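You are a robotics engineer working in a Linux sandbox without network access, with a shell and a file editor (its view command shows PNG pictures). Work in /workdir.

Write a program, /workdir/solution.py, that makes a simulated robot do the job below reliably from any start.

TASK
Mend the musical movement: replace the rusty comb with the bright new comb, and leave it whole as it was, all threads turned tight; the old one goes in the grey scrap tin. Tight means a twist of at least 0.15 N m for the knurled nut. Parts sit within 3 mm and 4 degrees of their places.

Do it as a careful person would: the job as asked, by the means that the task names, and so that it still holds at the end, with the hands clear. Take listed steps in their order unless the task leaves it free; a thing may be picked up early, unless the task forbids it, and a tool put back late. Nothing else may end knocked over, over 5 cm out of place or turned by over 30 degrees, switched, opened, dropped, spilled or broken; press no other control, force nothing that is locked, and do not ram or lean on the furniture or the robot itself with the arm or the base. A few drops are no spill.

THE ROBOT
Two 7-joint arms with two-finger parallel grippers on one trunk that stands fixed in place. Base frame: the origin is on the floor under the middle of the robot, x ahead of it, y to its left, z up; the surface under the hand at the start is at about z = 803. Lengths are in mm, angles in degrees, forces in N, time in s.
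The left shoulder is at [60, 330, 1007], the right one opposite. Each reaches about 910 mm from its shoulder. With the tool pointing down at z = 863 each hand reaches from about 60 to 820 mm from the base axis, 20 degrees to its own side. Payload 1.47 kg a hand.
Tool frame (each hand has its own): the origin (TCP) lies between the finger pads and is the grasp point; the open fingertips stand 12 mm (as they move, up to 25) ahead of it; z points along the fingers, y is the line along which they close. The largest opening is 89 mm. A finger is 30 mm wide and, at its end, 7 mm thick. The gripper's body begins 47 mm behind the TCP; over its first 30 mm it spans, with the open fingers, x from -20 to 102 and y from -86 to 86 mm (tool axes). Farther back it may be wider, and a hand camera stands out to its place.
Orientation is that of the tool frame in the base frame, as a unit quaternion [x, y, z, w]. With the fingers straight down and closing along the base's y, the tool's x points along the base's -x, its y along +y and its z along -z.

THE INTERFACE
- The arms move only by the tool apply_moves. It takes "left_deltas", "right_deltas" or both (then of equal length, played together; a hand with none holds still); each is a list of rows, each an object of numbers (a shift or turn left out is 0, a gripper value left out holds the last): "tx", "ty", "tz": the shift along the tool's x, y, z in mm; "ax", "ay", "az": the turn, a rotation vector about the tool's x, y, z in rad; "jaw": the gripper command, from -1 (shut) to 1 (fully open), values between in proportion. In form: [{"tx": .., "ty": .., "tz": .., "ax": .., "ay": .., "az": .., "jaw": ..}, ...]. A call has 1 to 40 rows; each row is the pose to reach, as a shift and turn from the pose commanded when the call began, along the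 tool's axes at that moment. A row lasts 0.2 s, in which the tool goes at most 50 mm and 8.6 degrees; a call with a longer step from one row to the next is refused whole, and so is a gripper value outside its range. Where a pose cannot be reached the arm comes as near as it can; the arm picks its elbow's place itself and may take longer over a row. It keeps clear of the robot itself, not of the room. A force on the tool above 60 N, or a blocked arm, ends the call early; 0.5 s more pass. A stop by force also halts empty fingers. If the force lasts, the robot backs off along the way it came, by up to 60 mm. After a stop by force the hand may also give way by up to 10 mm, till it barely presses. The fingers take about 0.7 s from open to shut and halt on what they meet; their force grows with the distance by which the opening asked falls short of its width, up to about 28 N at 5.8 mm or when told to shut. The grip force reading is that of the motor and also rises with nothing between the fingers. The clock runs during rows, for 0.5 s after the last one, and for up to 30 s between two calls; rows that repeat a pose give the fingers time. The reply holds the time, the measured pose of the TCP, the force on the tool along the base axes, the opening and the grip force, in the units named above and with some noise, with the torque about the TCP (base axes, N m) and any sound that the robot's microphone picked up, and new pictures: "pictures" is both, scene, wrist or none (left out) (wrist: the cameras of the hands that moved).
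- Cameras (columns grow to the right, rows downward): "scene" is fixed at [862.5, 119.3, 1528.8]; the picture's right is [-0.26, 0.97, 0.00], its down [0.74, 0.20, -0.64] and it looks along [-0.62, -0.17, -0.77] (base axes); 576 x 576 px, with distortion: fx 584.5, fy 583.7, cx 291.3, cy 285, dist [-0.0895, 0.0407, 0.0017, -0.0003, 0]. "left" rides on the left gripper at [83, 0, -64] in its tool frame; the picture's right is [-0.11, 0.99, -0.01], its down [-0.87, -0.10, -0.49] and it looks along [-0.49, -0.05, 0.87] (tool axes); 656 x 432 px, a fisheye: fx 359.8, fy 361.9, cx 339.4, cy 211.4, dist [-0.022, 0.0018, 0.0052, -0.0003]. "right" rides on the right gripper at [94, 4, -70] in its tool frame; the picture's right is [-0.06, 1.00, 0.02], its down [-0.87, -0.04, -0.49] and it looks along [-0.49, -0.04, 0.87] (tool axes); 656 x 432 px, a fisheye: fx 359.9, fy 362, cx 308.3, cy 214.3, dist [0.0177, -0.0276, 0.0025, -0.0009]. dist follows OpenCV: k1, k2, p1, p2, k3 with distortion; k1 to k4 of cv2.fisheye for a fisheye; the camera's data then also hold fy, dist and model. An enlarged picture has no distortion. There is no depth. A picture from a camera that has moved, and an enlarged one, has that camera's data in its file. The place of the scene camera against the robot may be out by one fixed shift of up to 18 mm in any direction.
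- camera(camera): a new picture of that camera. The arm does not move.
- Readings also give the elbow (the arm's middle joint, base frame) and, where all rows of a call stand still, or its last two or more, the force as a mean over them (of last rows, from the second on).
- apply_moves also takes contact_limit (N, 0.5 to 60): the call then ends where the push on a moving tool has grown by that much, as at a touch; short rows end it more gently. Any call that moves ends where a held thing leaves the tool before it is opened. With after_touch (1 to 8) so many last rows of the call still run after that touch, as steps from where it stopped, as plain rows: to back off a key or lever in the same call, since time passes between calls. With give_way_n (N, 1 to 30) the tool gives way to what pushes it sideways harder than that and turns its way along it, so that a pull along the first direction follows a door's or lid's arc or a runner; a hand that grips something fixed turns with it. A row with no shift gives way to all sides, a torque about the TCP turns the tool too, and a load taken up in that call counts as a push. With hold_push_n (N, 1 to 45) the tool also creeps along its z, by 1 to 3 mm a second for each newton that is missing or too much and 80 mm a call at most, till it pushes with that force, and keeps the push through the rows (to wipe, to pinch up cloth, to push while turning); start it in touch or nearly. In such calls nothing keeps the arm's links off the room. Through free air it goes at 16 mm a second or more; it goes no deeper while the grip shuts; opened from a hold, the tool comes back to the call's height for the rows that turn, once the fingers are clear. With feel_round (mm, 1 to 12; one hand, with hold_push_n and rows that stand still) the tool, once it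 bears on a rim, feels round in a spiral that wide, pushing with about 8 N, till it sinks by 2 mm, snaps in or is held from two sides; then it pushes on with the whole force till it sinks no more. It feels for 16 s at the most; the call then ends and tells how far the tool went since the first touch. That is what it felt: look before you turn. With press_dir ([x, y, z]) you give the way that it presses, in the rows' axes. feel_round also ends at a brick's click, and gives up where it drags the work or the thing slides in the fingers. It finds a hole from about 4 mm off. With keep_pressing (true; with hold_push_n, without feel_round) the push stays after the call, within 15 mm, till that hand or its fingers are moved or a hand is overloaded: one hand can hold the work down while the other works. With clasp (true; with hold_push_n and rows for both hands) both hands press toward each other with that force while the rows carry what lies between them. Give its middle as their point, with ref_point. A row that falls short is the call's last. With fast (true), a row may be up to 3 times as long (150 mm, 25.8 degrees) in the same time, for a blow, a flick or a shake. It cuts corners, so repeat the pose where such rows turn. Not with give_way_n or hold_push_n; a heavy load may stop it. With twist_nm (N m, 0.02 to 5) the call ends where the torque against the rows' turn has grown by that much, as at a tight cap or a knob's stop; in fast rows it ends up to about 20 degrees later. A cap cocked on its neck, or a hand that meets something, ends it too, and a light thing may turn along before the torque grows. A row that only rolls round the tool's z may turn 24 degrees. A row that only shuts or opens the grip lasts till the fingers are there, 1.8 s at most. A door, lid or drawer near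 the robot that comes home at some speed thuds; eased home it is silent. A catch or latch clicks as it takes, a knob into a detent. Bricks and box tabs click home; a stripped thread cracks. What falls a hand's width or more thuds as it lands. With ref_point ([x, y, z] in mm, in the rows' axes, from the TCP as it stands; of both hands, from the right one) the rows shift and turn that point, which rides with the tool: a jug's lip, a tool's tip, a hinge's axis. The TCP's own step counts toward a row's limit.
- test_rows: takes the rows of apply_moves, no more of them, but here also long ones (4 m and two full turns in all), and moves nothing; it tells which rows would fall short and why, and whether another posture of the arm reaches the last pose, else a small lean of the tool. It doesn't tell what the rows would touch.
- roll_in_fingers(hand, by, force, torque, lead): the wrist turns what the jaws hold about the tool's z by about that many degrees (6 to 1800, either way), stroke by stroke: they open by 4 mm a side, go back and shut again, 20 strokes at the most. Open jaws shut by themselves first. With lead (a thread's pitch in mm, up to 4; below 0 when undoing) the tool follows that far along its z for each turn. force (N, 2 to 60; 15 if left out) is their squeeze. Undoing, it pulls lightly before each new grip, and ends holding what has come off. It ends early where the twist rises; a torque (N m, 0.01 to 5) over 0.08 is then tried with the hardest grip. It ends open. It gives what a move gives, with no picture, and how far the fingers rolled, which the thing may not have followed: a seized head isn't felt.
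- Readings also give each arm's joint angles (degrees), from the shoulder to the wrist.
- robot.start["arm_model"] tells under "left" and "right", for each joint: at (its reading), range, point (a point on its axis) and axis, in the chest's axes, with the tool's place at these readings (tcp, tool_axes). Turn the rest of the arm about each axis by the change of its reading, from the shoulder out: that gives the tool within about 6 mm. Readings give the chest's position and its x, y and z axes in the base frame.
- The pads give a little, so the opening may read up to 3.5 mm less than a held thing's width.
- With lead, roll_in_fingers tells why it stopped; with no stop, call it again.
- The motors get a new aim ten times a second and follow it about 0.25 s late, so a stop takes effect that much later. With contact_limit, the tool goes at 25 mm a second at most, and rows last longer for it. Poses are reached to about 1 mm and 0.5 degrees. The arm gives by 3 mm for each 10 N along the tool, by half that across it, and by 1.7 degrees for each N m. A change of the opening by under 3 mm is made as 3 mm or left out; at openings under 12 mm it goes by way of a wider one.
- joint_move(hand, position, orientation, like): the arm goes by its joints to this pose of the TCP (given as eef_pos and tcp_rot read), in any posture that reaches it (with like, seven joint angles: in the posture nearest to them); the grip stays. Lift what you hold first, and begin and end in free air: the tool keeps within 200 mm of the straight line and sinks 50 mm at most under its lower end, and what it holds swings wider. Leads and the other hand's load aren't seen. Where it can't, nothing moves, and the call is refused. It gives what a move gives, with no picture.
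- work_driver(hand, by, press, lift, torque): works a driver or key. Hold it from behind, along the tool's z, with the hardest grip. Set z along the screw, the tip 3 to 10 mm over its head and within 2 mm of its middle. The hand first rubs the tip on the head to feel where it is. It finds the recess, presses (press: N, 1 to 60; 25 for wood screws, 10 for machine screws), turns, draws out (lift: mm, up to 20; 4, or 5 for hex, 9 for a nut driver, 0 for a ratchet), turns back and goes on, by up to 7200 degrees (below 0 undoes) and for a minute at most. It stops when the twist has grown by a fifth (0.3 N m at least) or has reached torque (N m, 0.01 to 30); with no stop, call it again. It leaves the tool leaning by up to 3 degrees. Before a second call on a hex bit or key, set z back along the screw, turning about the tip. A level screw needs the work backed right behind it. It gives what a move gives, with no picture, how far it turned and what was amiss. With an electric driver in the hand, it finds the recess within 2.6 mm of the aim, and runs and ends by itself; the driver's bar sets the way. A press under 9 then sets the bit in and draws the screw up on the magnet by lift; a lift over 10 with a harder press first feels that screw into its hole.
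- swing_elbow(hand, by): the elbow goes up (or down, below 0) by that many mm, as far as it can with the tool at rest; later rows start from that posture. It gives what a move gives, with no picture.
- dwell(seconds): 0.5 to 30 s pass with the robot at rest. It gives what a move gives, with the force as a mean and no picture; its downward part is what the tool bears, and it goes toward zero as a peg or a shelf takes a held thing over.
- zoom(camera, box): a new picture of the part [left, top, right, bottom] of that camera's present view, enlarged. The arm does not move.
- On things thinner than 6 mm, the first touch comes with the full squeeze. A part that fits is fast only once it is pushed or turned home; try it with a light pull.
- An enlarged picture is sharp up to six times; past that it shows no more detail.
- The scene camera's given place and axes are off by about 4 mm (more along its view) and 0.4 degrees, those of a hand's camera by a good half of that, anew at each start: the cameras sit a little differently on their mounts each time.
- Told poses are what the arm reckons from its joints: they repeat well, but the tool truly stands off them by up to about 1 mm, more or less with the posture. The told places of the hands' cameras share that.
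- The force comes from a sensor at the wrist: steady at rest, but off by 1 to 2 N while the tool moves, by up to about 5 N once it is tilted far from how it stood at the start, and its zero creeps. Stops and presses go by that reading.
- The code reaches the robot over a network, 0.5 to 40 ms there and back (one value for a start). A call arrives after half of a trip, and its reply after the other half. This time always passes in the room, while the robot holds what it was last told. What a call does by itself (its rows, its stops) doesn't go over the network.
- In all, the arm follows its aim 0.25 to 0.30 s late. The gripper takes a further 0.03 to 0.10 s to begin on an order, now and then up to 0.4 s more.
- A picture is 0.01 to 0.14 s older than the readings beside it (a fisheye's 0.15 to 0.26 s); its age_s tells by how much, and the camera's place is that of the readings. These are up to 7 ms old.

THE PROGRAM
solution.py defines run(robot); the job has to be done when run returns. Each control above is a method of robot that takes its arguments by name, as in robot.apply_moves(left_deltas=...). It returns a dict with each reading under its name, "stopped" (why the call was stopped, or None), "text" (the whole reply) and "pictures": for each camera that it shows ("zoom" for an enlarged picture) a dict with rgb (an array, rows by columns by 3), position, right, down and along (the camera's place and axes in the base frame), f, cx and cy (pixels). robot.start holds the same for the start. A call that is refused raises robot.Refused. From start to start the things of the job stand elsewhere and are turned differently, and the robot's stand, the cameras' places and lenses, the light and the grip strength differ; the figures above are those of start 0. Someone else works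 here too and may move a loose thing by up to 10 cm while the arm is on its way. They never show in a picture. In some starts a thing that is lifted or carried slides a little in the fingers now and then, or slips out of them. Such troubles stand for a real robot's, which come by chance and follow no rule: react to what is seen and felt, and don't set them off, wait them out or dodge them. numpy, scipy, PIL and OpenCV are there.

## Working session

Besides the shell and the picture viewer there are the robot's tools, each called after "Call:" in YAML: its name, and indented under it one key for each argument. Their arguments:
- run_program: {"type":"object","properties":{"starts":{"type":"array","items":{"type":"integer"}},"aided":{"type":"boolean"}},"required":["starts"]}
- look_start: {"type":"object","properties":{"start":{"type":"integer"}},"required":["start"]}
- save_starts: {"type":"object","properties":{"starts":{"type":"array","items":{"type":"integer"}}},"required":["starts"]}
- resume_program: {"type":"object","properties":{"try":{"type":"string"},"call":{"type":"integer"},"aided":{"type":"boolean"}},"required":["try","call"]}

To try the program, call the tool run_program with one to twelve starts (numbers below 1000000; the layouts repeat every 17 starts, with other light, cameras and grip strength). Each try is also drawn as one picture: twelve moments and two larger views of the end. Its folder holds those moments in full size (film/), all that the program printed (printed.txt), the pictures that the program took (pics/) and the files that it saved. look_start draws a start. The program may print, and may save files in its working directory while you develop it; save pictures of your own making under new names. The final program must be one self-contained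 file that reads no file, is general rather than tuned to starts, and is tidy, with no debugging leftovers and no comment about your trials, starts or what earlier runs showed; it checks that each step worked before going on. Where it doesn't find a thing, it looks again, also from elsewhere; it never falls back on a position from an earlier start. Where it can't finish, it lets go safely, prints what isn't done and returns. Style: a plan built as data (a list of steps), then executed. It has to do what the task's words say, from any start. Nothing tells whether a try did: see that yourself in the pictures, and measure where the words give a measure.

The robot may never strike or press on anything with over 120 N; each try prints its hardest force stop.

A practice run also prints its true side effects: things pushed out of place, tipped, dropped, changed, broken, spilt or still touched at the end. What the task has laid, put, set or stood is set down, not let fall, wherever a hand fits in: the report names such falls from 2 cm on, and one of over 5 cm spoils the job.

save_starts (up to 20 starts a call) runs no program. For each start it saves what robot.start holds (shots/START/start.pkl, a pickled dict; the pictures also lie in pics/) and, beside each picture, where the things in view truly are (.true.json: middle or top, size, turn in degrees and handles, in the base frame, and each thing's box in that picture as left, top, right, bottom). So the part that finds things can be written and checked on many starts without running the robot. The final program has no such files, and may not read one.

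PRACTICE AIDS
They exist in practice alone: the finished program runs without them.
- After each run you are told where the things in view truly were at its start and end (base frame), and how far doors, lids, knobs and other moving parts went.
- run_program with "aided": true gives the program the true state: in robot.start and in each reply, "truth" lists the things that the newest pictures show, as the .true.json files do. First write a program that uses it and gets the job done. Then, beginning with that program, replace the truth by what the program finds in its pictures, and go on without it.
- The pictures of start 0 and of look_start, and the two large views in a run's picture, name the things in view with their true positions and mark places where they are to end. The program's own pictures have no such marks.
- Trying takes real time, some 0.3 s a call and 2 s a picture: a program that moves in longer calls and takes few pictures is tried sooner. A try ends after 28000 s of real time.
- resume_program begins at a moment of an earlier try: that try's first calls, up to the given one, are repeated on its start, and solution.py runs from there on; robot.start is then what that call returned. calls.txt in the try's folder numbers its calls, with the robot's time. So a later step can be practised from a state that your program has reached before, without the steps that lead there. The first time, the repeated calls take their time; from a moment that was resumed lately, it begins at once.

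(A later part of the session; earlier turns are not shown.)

View /workdir/dev/v.png

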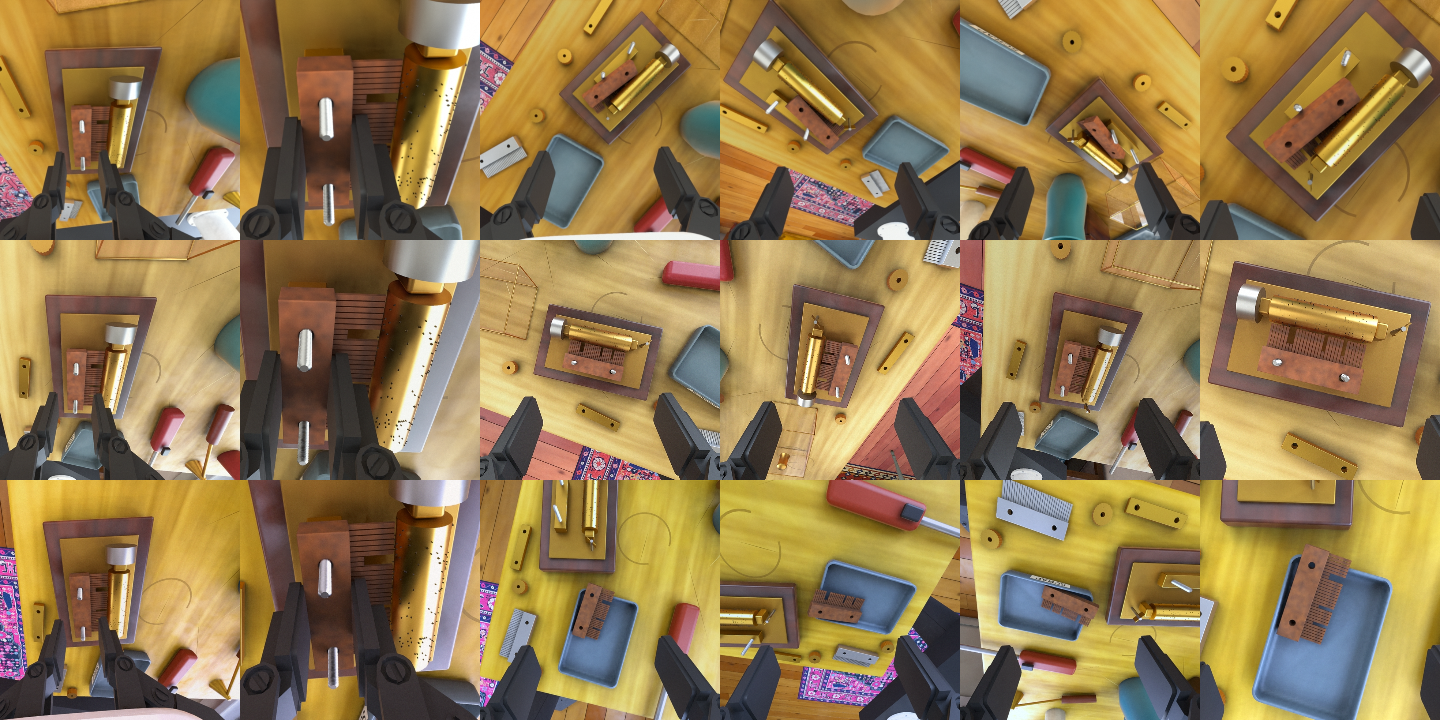

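Call:
run_program:
  starts: [247,248,249,250,251,259,263]

```text
start 247: the program ran to its end; ended at 947 s after 538 calls; force stops 0; side effects: none; picture: runs/048_start247/film.png
truly, at the start (base frame, mm): bright new comb middle [327.0, 55.0, 808.0], turned 160.0 degrees; brass clamp bar middle [553.0, 13.0, 855.0], turned -174.0 degrees; clear dust cover middle [556.0, -10.0, 864.0], turned -174.0 degrees; knurled nut middle [579.0, 16.0, 865.0], turned -174.0 degrees; knurled nut middle [527.0, 10.0, 866.0], turned -14.0 degrees; rusty comb middle [554.0, 3.0, 846.0], turned -174.0 degrees; scrap tin top [347.0, -52.0, 806.0], turned 179.0 degrees; lighter trigger middle [382.0, -181.0, 832.0], slid to -0.0 (shut 0.0, open 3.0); long gas lighter middle [351.0, -182.0, 814.0], turned -178.0 degrees; candle snuffer middle [369.0, -257.0, 820.0], turned 177.0 degrees; pillar candle middle [365.0, -353.0, 849.0], turned -158.0 degrees; plant jug middle [551.0, -213.0, 862.0], turned -105.0 degrees; grey scrap tin middle [347.0, -52.0, 812.0], turned 179.0 degrees; musical movement middle [556.0, -10.0, 836.0], turned -174.0 degrees; pillar candle middle [336.0, -447.0, 835.0], turned 158.0 degrees; music box crank middle [606.0, -288.0, 826.0], turned to -0.0 degrees (shut 0.0, open 360.0)
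truly, at the end (base frame, mm): bright new comb middle [557.0, 3.0, 846.0], turned -174.0 degrees; brass clamp bar middle [556.0, 13.0, 855.0], turned -174.0 degrees; clear dust cover middle [557.0, -11.0, 864.0], turned -174.0 degrees; knurled nut middle [582.0, 15.0, 865.0], turned -84.0 degrees; knurled nut middle [530.0, 10.0, 865.0], turned 124.0 degrees; rusty comb middle [351.0, -62.0, 811.0], turned 179.0 degrees; scrap tin top [347.0, -52.0, 806.0], turned 179.0 degrees; pillar candle middle [365.0, -353.0, 849.0], turned -158.0 degrees; pillar candle middle [336.0, -447.0, 835.0], turned 158.0 degrees; candle snuffer middle [369.0, -257.0, 820.0], turned 177.0 degrees; lighter trigger middle [382.0, -181.0, 832.0], slid to -0.0 (shut 0.0, open 3.0); long gas lighter middle [351.0, -182.0, 814.0], turned -178.0 degrees; plant jug middle [551.0, -213.0, 862.0], turned -105.0 degrees
truly, parts that move: lighter trigger slides from 0 (shut) to 3 (open) mm: -0 at the start, -0 to -0 on the way, -0 at the end; music box crank turns from 0 (shut) to 360 (open) degrees: -0 at the start, -0 to -0 on the way, -0 at the end; music box lid turns from 0 (shut) to 100 (open) degrees: -0 at the start, -0 to -0 on the way, -0 at the end; typewriter 0 key slides from 0 (shut) to 11 (open) mm: -0 at the start, -0 to -0 on the way, -0 at the end; typewriter P key slides from 0 (shut) to 11 (open) mm: -0 at the start, -0 to -0 on the way, -0 at the end; typewriter stop key slides from 0 (shut) to 11 (open) mm: -0 at the start, -0 to -0 on the way, -0 at the end; typewriter L key slides from 0 (shut) to 11 (open) mm: -0 at the start, -0 to -0 on the way, -0 at the end; typewriter comma key slides from 0 (shut) to 11 (open) mm: -0 at the start, -0 to -0 on the way, -0 at the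 end
tighten the first nut: the first nut does not come tight
The movement is mended.

start 248: the program ran to its end; ended at 929 s after 501 calls; force stops 0; side effects: none; picture: runs/048_start248/film.png
truly, at the start (base frame, mm): bright new comb middle [413.0, -7.0, 805.0], turned 157.0 degrees; brass clamp bar middle [563.0, -53.0, 853.0], turned 165.0 degrees; clear dust cover middle [557.0, -76.0, 861.0], turned 165.0 degrees; knurled nut middle [588.0, -60.0, 864.0], turned -91.0 degrees; knurled nut middle [537.0, -47.0, 864.0], turned -33.0 degrees; rusty comb middle [560.0, -63.0, 843.0], turned 165.0 degrees; scrap tin top [362.0, -106.0, 803.0], turned 169.0 degrees; lighter trigger middle [381.0, -238.0, 830.0], slid to -0.0 (shut 0.0, open 3.0); grey scrap tin middle [362.0, -106.0, 810.0], turned 169.0 degrees; long gas lighter middle [351.0, -228.0, 812.0], turned 162.0 degrees; plant jug middle [546.0, -282.0, 860.0], turned -108.0 degrees; candle snuffer middle [358.0, -334.0, 819.0], turned 162.0 degrees; musical movement middle [557.0, -76.0, 833.0], turned 165.0 degrees; pillar candle middle [407.0, -431.0, 850.0], turned 144.0 degrees; pillar candle middle [284.0, -477.0, 834.0], turned 132.0 degrees; music box crank middle [589.0, -438.0, 824.0], turned to -0.0 degrees (shut 0.0, open 360.0)
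truly, at the end (base frame, mm): bright new comb middle [559.0, -65.0, 843.0], turned 165.0 degrees; brass clamp bar middle [562.0, -56.0, 853.0], turned 165.0 degrees; clear dust cover middle [555.0, -79.0, 861.0], turned 165.0 degrees; knurled nut middle [587.0, -62.0, 863.0], turned 168.0 degrees; knurled nut middle [537.0, -49.0, 863.0], turned -115.0 degrees; rusty comb middle [370.0, -110.0, 809.0], turned 169.0 degrees; scrap tin top [362.0, -106.0, 803.0], turned 169.0 degrees; pillar candle middle [407.0, -431.0, 850.0], turned 144.0 degrees; pillar candle middle [284.0, -477.0, 834.0], turned 132.0 degrees; candle snuffer middle [358.0, -334.0, 819.0], turned 162.0 degrees; lighter trigger middle [381.0, -238.0, 830.0], slid to -0.0 (shut 0.0, open 3.0); long gas lighter middle [351.0, -228.0, 812.0], turned 162.0 degrees; plant jug middle [546.0, -282.0, 860.0], turned -108.0 degrees; music box crank middle [589.0, -438.0, 824.0], turned to -0.0 degrees (shut 0.0, open 360.0)
truly, parts that move: lighter trigger slides from 0 (shut) to 3 (open) mm: -0 at the start, -0 to -0 on the way, -0 at the end; music box crank turns from 0 (shut) to 360 (open) degrees: -0 at the start, -0 to -0 on the way, -0 at the end; music box lid turns from 0 (shut) to 100 (open) degrees: -0 at the start, -0 to -0 on the way, -0 at the end; typewriter stop key slides from 0 (shut) to 11 (open) mm: -0 at the start, -0 to -0 on the way, -0 at the end; typewriter comma key slides from 0 (shut) to 11 (open) mm: -0 at the start, -0 to -0 on the way, -0 at the end; typewriter L key slides from 0 (shut) to 11 (open) mm: -0 at the start, -0 to -0 on the way, -0 at the end; typewriter M key slides from 0 (shut) to 11 (open) mm: -0 at the start, -0 to -0 on the way, -0 at the end; typewriter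 space bar slides from 0 (shut) to 9 (open) mm: -0 at the start, -0 to -0 on the way, -0 at the end
The movement is mended.

start 249: the program ran to its end; ended at 856 s after 449 calls; force stops 0; side effects: none; picture: runs/048_start249/film.png
truly, at the start (base frame, mm): bright new comb middle [384.0, 65.0, 800.0], turned -129.0 degrees; brass clamp bar middle [566.0, -21.0, 849.0], turned -167.0 degrees; clear dust cover middle [571.0, -44.0, 857.0], turned -167.0 degrees; knurled nut middle [591.0, -15.0, 860.0], turned 79.0 degrees; knurled nut middle [540.0, -27.0, 860.0], turned -21.0 degrees; rusty comb middle [568.0, -30.0, 839.0], turned -167.0 degrees; scrap tin top [371.0, -43.0, 799.0], turned 163.0 degrees; lighter trigger middle [390.0, -149.0, 825.0], slid to -0.0 (shut 0.0, open 3.0); long gas lighter middle [359.0, -143.0, 807.0], turned 169.0 degrees; plant jug middle [575.0, -209.0, 855.0], turned -106.0 degrees; candle snuffer middle [378.0, -333.0, 813.0], turned -157.0 degrees; grey scrap tin middle [371.0, -43.0, 805.0], turned 163.0 degrees; musical movement middle [571.0, -44.0, 829.0], turned -167.0 degrees; pillar candle middle [395.0, -433.0, 842.0], turned 151.0 degrees; music box crank middle [627.0, -344.0, 820.0], turned to -0.0 degrees (shut 0.0, open 360.0); pillar candle middle [330.0, -486.0, 828.0], turned -156.0 degrees
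truly, at the end (base frame, mm): bright new comb middle [566.0, -30.0, 839.0], turned -167.0 degrees; brass clamp bar middle [565.0, -20.0, 849.0], turned -167.0 degrees; clear dust cover middle [570.0, -45.0, 857.0], turned -166.0 degrees; knurled nut middle [590.0, -15.0, 859.0], turned -18.0 degrees; knurled nut middle [539.0, -27.0, 859.0], turned -175.0 degrees; rusty comb middle [373.0, -44.0, 804.0], turned 163.0 degrees; scrap tin top [371.0, -43.0, 799.0], turned 163.0 degrees; pillar candle middle [395.0, -433.0, 842.0], turned 151.0 degrees; pillar candle middle [330.0, -486.0, 828.0], turned -156.0 degrees; candle snuffer middle [378.0, -333.0, 813.0], turned -157.0 degrees; lighter trigger middle [390.0, -149.0, 825.0], slid to -0.0 (shut 0.0, open 3.0)
truly, parts that move: lighter trigger slides from 0 (shut) to 3 (open) mm: -0 at the start, -0 to -0 on the way, -0 at the end; music box crank turns from 0 (shut) to 360 (open) degrees: -0 at the start, -0 to -0 on the way, -0 at the end; music box lid turns from 0 (shut) to 100 (open) degrees: -0 at the start, -0 to -0 on the way, -0 at the end; typewriter carriage slides from 0 (shut) to 145 (open) mm: 0 at the start, 0 to 0 on the way, 0 at the end; typewriter 0 key slides from 0 (shut) to 12 (open) mm: -0 at the start, -0 to -0 on the way, -0 at the end; typewriter P key slides from 0 (shut) to 12 (open) mm: -0 at the start, -0 to -0 on the way, -0 at the end; typewriter 9 key slides from 0 (shut) to 12 (open) mm: -0 at the start, -0 to -0 on the way, -0 at the end
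The movement is mended.

start 250: the program ran to its end; ended at 858 s after 456 calls; force stops 0; side effects: none; picture: runs/048_start250/film.png
truly, at the start (base frame, mm): bright new comb middle [492.0, -64.0, 797.0], turned -96.0 degrees; brass clamp bar middle [662.0, 114.0, 845.0], turned -116.0 degrees; clear dust cover middle [683.0, 104.0, 854.0], turned -116.0 degrees; knurled nut middle [674.0, 138.0, 857.0], turned -100.0 degrees; knurled nut middle [650.0, 90.0, 856.0], turned 100.0 degrees; rusty comb middle [671.0, 110.0, 836.0], turned -116.0 degrees; scrap tin top [597.0, -114.0, 795.0], turned -131.0 degrees; musical movement middle [683.0, 104.0, 825.0], turned -116.0 degrees; grey scrap tin middle [597.0, -114.0, 801.0], turned -131.0 degrees; lighter trigger middle [701.0, -137.0, 821.0], slid to -0.0 (shut 0.0, open 3.0)
truly, at the end (base frame, mm): bright new comb middle [670.0, 110.0, 836.0], turned -117.0 degrees; brass clamp bar middle [661.0, 115.0, 845.0], turned -117.0 degrees; clear dust cover middle [683.0, 104.0, 854.0], turned -117.0 degrees; knurled nut middle [673.0, 139.0, 856.0], turned 72.0 degrees; knurled nut middle [648.0, 91.0, 856.0], turned 129.0 degrees; rusty comb middle [597.0, -112.0, 800.0], turned -116.0 degrees; scrap tin top [597.0, -114.0, 795.0], turned -131.0 degrees
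truly, parts that move: lighter trigger slides from 0 (shut) to 3 (open) mm: -0 at the start, -0 to -0 on the way, -0 at the end; music box lid turns from 0 (shut) to 100 (open) degrees: -0 at the start, -0 to -0 on the way, -0 at the end; music box crank turns from 0 (shut) to 360 (open) degrees: -0 at the start, -0 to -0 on the way, -0 at the end
The movement is mended.

start 251: the program ran to its end; ended at 945 s after 486 calls; force stops 0; side effects: none; picture: runs/048_start251/film.png
truly, at the start (base frame, mm): bright new comb middle [580.0, -140.0, 807.0], turned -89.0 degrees; brass clamp bar middle [640.0, 98.0, 858.0], turned -104.0 degrees; clear dust cover middle [664.0, 92.0, 867.0], turned -104.0 degrees; knurled nut middle [647.0, 125.0, 869.0], turned 24.0 degrees; knurled nut middle [633.0, 71.0, 869.0], turned -104.0 degrees; rusty comb middle [650.0, 96.0, 848.0], turned -104.0 degrees; scrap tin top [685.0, -133.0, 805.0], turned -83.0 degrees; musical movement middle [664.0, 92.0, 837.0], turned -104.0 degrees; grey scrap tin middle [685.0, -133.0, 812.0], turned -83.0 degrees
truly, at the end (base frame, mm): bright new comb middle [650.0, 96.0, 848.0], turned -104.0 degrees; brass clamp bar middle [640.0, 99.0, 858.0], turned -104.0 degrees; clear dust cover middle [664.0, 94.0, 867.0], turned -104.0 degrees; knurled nut middle [646.0, 126.0, 869.0], turned 168.0 degrees; knurled nut middle [632.0, 72.0, 869.0], turned -28.0 degrees; rusty comb middle [676.0, -134.0, 811.0], turned -84.0 degrees; scrap tin top [685.0, -133.0, 805.0], turned -83.0 degrees
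truly, parts that move: lighter trigger slides from 0 (shut) to 3 (open) mm: -0 at the start, -0 to -0 on the way, -0 at the end; music box lid turns from 0 (shut) to 100 (open) degrees: -0 at the start, -0 to -0 on the way, -0 at the end; music box crank turns from 0 (shut) to 360 (open) degrees: -0 at the start, -0 to -0 on the way, -0 at the end; typewriter space bar slides from 0 (shut) to 10 (open) mm: -0 at the start, -0 to -0 on the way, -0 at the end; typewriter C key slides from 0 (shut) to 12 (open) mm: -0 at the start, -0 to -0 on the way, -0 at the end; typewriter V key slides from 0 (shut) to 12 (open) mm: -0 at the start, -0 to -0 on the way, -0 at the end; typewriter X key slides from 0 (shut) to 12 (open) mm: -0 at the start, -0 to -0 on the way, -0 at the end; typewriter Z key slides from 0 (shut) to 12 (open) mm: -0 at the start, -0 to -0 on the way, -0 at the end
The movement is mended.

start 259: the program ran to its end; ended at 906 s after 471 calls; force stops 0; side effects: none; picture: runs/048_start259/film.png
truly, at the start (base frame, mm): bright new comb middle [636.0, -98.0, 801.0], turned 4.0 degrees; brass clamp bar middle [597.0, -190.0, 851.0], turned 152.0 degrees; clear dust cover middle [586.0, -211.0, 860.0], turned 152.0 degrees; knurled nut middle [622.0, -202.0, 863.0], turned 38.0 degrees; knurled nut middle [573.0, -177.0, 861.0], turned 152.0 degrees; rusty comb middle [592.0, -199.0, 841.0], turned 152.0 degrees; scrap tin top [374.0, -134.0, 798.0], turned 169.0 degrees; plant jug middle [540.0, -418.0, 855.0], turned -115.0 degrees; lighter trigger middle [383.0, -301.0, 825.0], slid to -0.0 (shut 0.0, open 3.0); long gas lighter middle [352.0, -295.0, 807.0], turned 168.0 degrees; candle snuffer middle [381.0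, -403.0, 812.0], turned 141.0 degrees; grey scrap tin middle [374.0, -134.0, 805.0], turned 169.0 degrees; music box crank middle [580.0, -478.0, 818.0], turned to -0.0 degrees (shut 0.0, open 360.0); musical movement middle [586.0, -211.0, 830.0], turned 152.0 degrees; pillar candle middle [361.0, -545.0, 845.0], turned 143.0 degrees; music box lid middle [696.0, -486.0, 871.0], turned to -0.0 degrees (shut 0.0, open 100.0)
truly, at the end (base frame, mm): bright new comb middle [592.0, -198.0, 841.0], turned 153.0 degrees; brass clamp bar middle [595.0, -188.0, 851.0], turned 153.0 degrees; clear dust cover middle [584.0, -211.0, 860.0], turned 153.0 degrees; knurled nut middle [620.0, -202.0, 861.0], turned -177.0 degrees; knurled nut middle [571.0, -176.0, 861.0], turned -123.0 degrees; rusty comb middle [372.0, -137.0, 804.0], turned 171.0 degrees; scrap tin top [374.0, -134.0, 798.0], turned 169.0 degrees; pillar candle middle [361.0, -545.0, 845.0], turned 143.0 degrees; lighter trigger middle [383.0, -301.0, 825.0], slid to -0.0 (shut 0.0, open 3.0); candle snuffer middle [381.0, -403.0, 812.0], turned 141.0 degrees; pillar candle middle [250.0, -592.0, 828.0], turned 141.0 degrees; long gas lighter middle [352.0, -295.0, 807.0], turned 168.0 degrees; plant jug middle [540.0, -418.0, 855.0], turned -115.0 degrees; music box crank middle [580.0, -478.0, 818.0], turned to -0.0 degrees (shut 0.0, open 360.0)
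truly, parts that move: lighter trigger slides from 0 (shut) to 3 (open) mm: -0 at the start, -0 to -0 on the way, -0 at the end; music box crank turns from 0 (shut) to 360 (open) degrees: -0 at the start, -0 to -0 on the way, -0 at the end; music box lid turns from 0 (shut) to 100 (open) degrees: -0 at the start, -0 to -0 on the way, -0 at the end; typewriter carriage slides from 0 (shut) to 137 (open) mm: 0 at the start, 0 to 0 on the way, 0 at the end; typewriter P key slides from 0 (shut) to 12 (open) mm: -0 at the start, -0 to -0 on the way, -0 at the end; typewriter 0 key slides from 0 (shut) to 12 (open) mm: -0 at the start, -0 to -0 on the way, -0 at the end; typewriter L key slides from 0 (shut) to 12 (open) mm: -0 at the start, -0 to -0 on the way, -0 at the end; typewriter O key slides from 0 (shut) to 12 (open) mm: -0 at the start, -0 to -0 on the way, -0 at the end
The movement is mended.

start 263: the program ran to its end; ended at 934 s after 485 calls; force stops 0; side effects: none; picture: runs/048_start263/film.png
truly, at the start (base frame, mm): bright new comb middle [448.0, 48.0, 813.0], turned 7.0 degrees; brass clamp bar middle [675.0, 58.0, 862.0], turned -156.0 degrees; clear dust cover middle [685.0, 36.0, 871.0], turned -156.0 degrees; knurled nut middle [700.0, 69.0, 873.0], turned -156.0 degrees; knurled nut middle [651.0, 47.0, 873.0], turned 174.0 degrees; rusty comb middle [679.0, 49.0, 853.0], turned -156.0 degrees; scrap tin top [506.0, -73.0, 811.0], turned -171.0 degrees; lighter trigger middle [521.0, -193.0, 837.0], slid to -0.0 (shut 0.0, open 3.0); grey scrap tin middle [506.0, -73.0, 818.0], turned -171.0 degrees; long gas lighter middle [489.0, -198.0, 819.0], turned -170.0 degrees; musical movement middle [685.0,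 36.0, 842.0], turned -156.0 degrees; candle snuffer middle [614.0, -303.0, 824.0], turned -156.0 degrees
truly, at the end (base frame, mm): bright new comb middle [667.0, 55.0, 853.0], turned -157.0 degrees; brass clamp bar middle [663.0, 65.0, 862.0], turned -157.0 degrees; clear dust cover middle [673.0, 42.0, 871.0], turned -156.0 degrees; knurled nut middle [688.0, 74.0, 873.0], turned 145.0 degrees; knurled nut middle [638.0, 53.0, 873.0], turned 72.0 degrees; rusty comb middle [502.0, -82.0, 817.0], turned -170.0 degrees; scrap tin top [506.0, -73.0, 811.0], turned -171.0 degrees; lighter trigger middle [521.0, -193.0, 837.0], slid to -0.0 (shut 0.0, open 3.0)
truly, parts that move: lighter trigger slides from 0 (shut) to 3 (open) mm: -0 at the start, -0 to -0 on the way, -0 at the end; music box crank turns from 0 (shut) to 360 (open) degrees: -0 at the start, -0 to -0 on the way, -0 at the end; music box lid turns from 0 (shut) to 100 (open) degrees: -0 at the start, -0 to -0 on the way, -0 at the end; typewriter space bar slides from 0 (shut) to 10 (open) mm: -0 at the start, -0 to -0 on the way, -0 at the end
The movement is mended.
```

```bash
cd /workdir; cmp solution.py runs/048_start263/solution.py && echo same; grep -nE "open\(|pickle|truth|imread|imwrite|print\(|TODO|DEBUG" solution.py; grep -niE "#.*(start [0-9]|run |trial|tried)" solution.py; head -22 solution.py
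```

```text
same
2100:            print(f"{title}: {trouble}")
2110:            print("Not done:", "; ".join(title for title, *_ in PLAN[index:]))
2112:    print("The movement is mended.")
"""Mends the musical movement: the rusty comb goes into the scrap tin and the new one takes its place.

Things are found by fitting models of their edges to the pictures of the hand cameras; heights are found
by touch. The steps are listed in PLAN, at the end of the file.
"""

from dataclasses import dataclass, replace
from functools import lru_cache

import cv2
import numpy as np
from scipy import ndimage
from scipy.spatial.transform import Rotation

# ---------------------------------------------------------------- geometry

UP = np.array([0.0, 0.0, 1.0])


class Trouble(Exception):
    """A step did not work out."""
```

View /workdir/runs/048_start263/film.png

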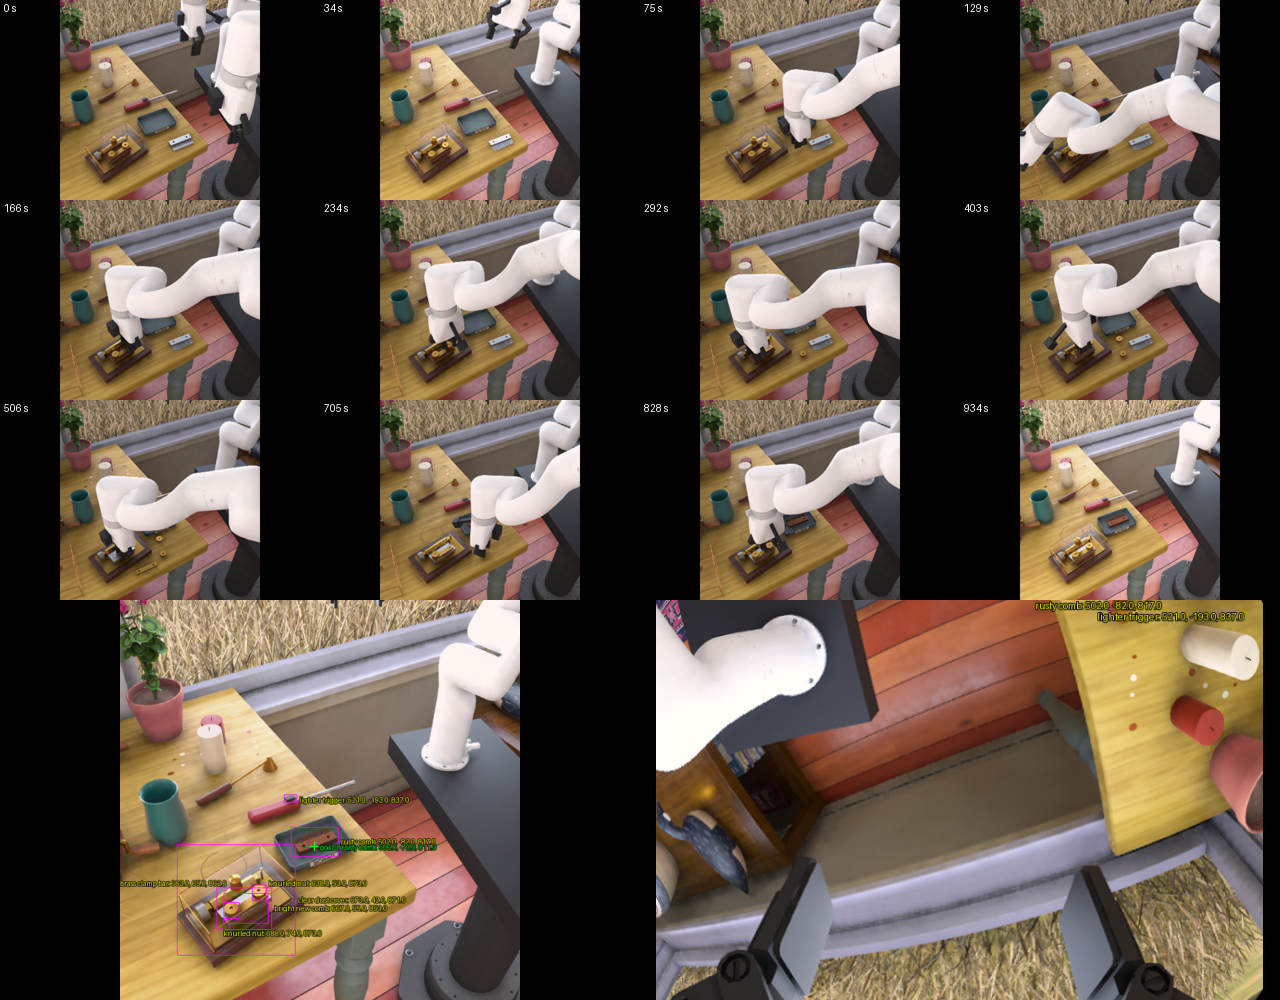

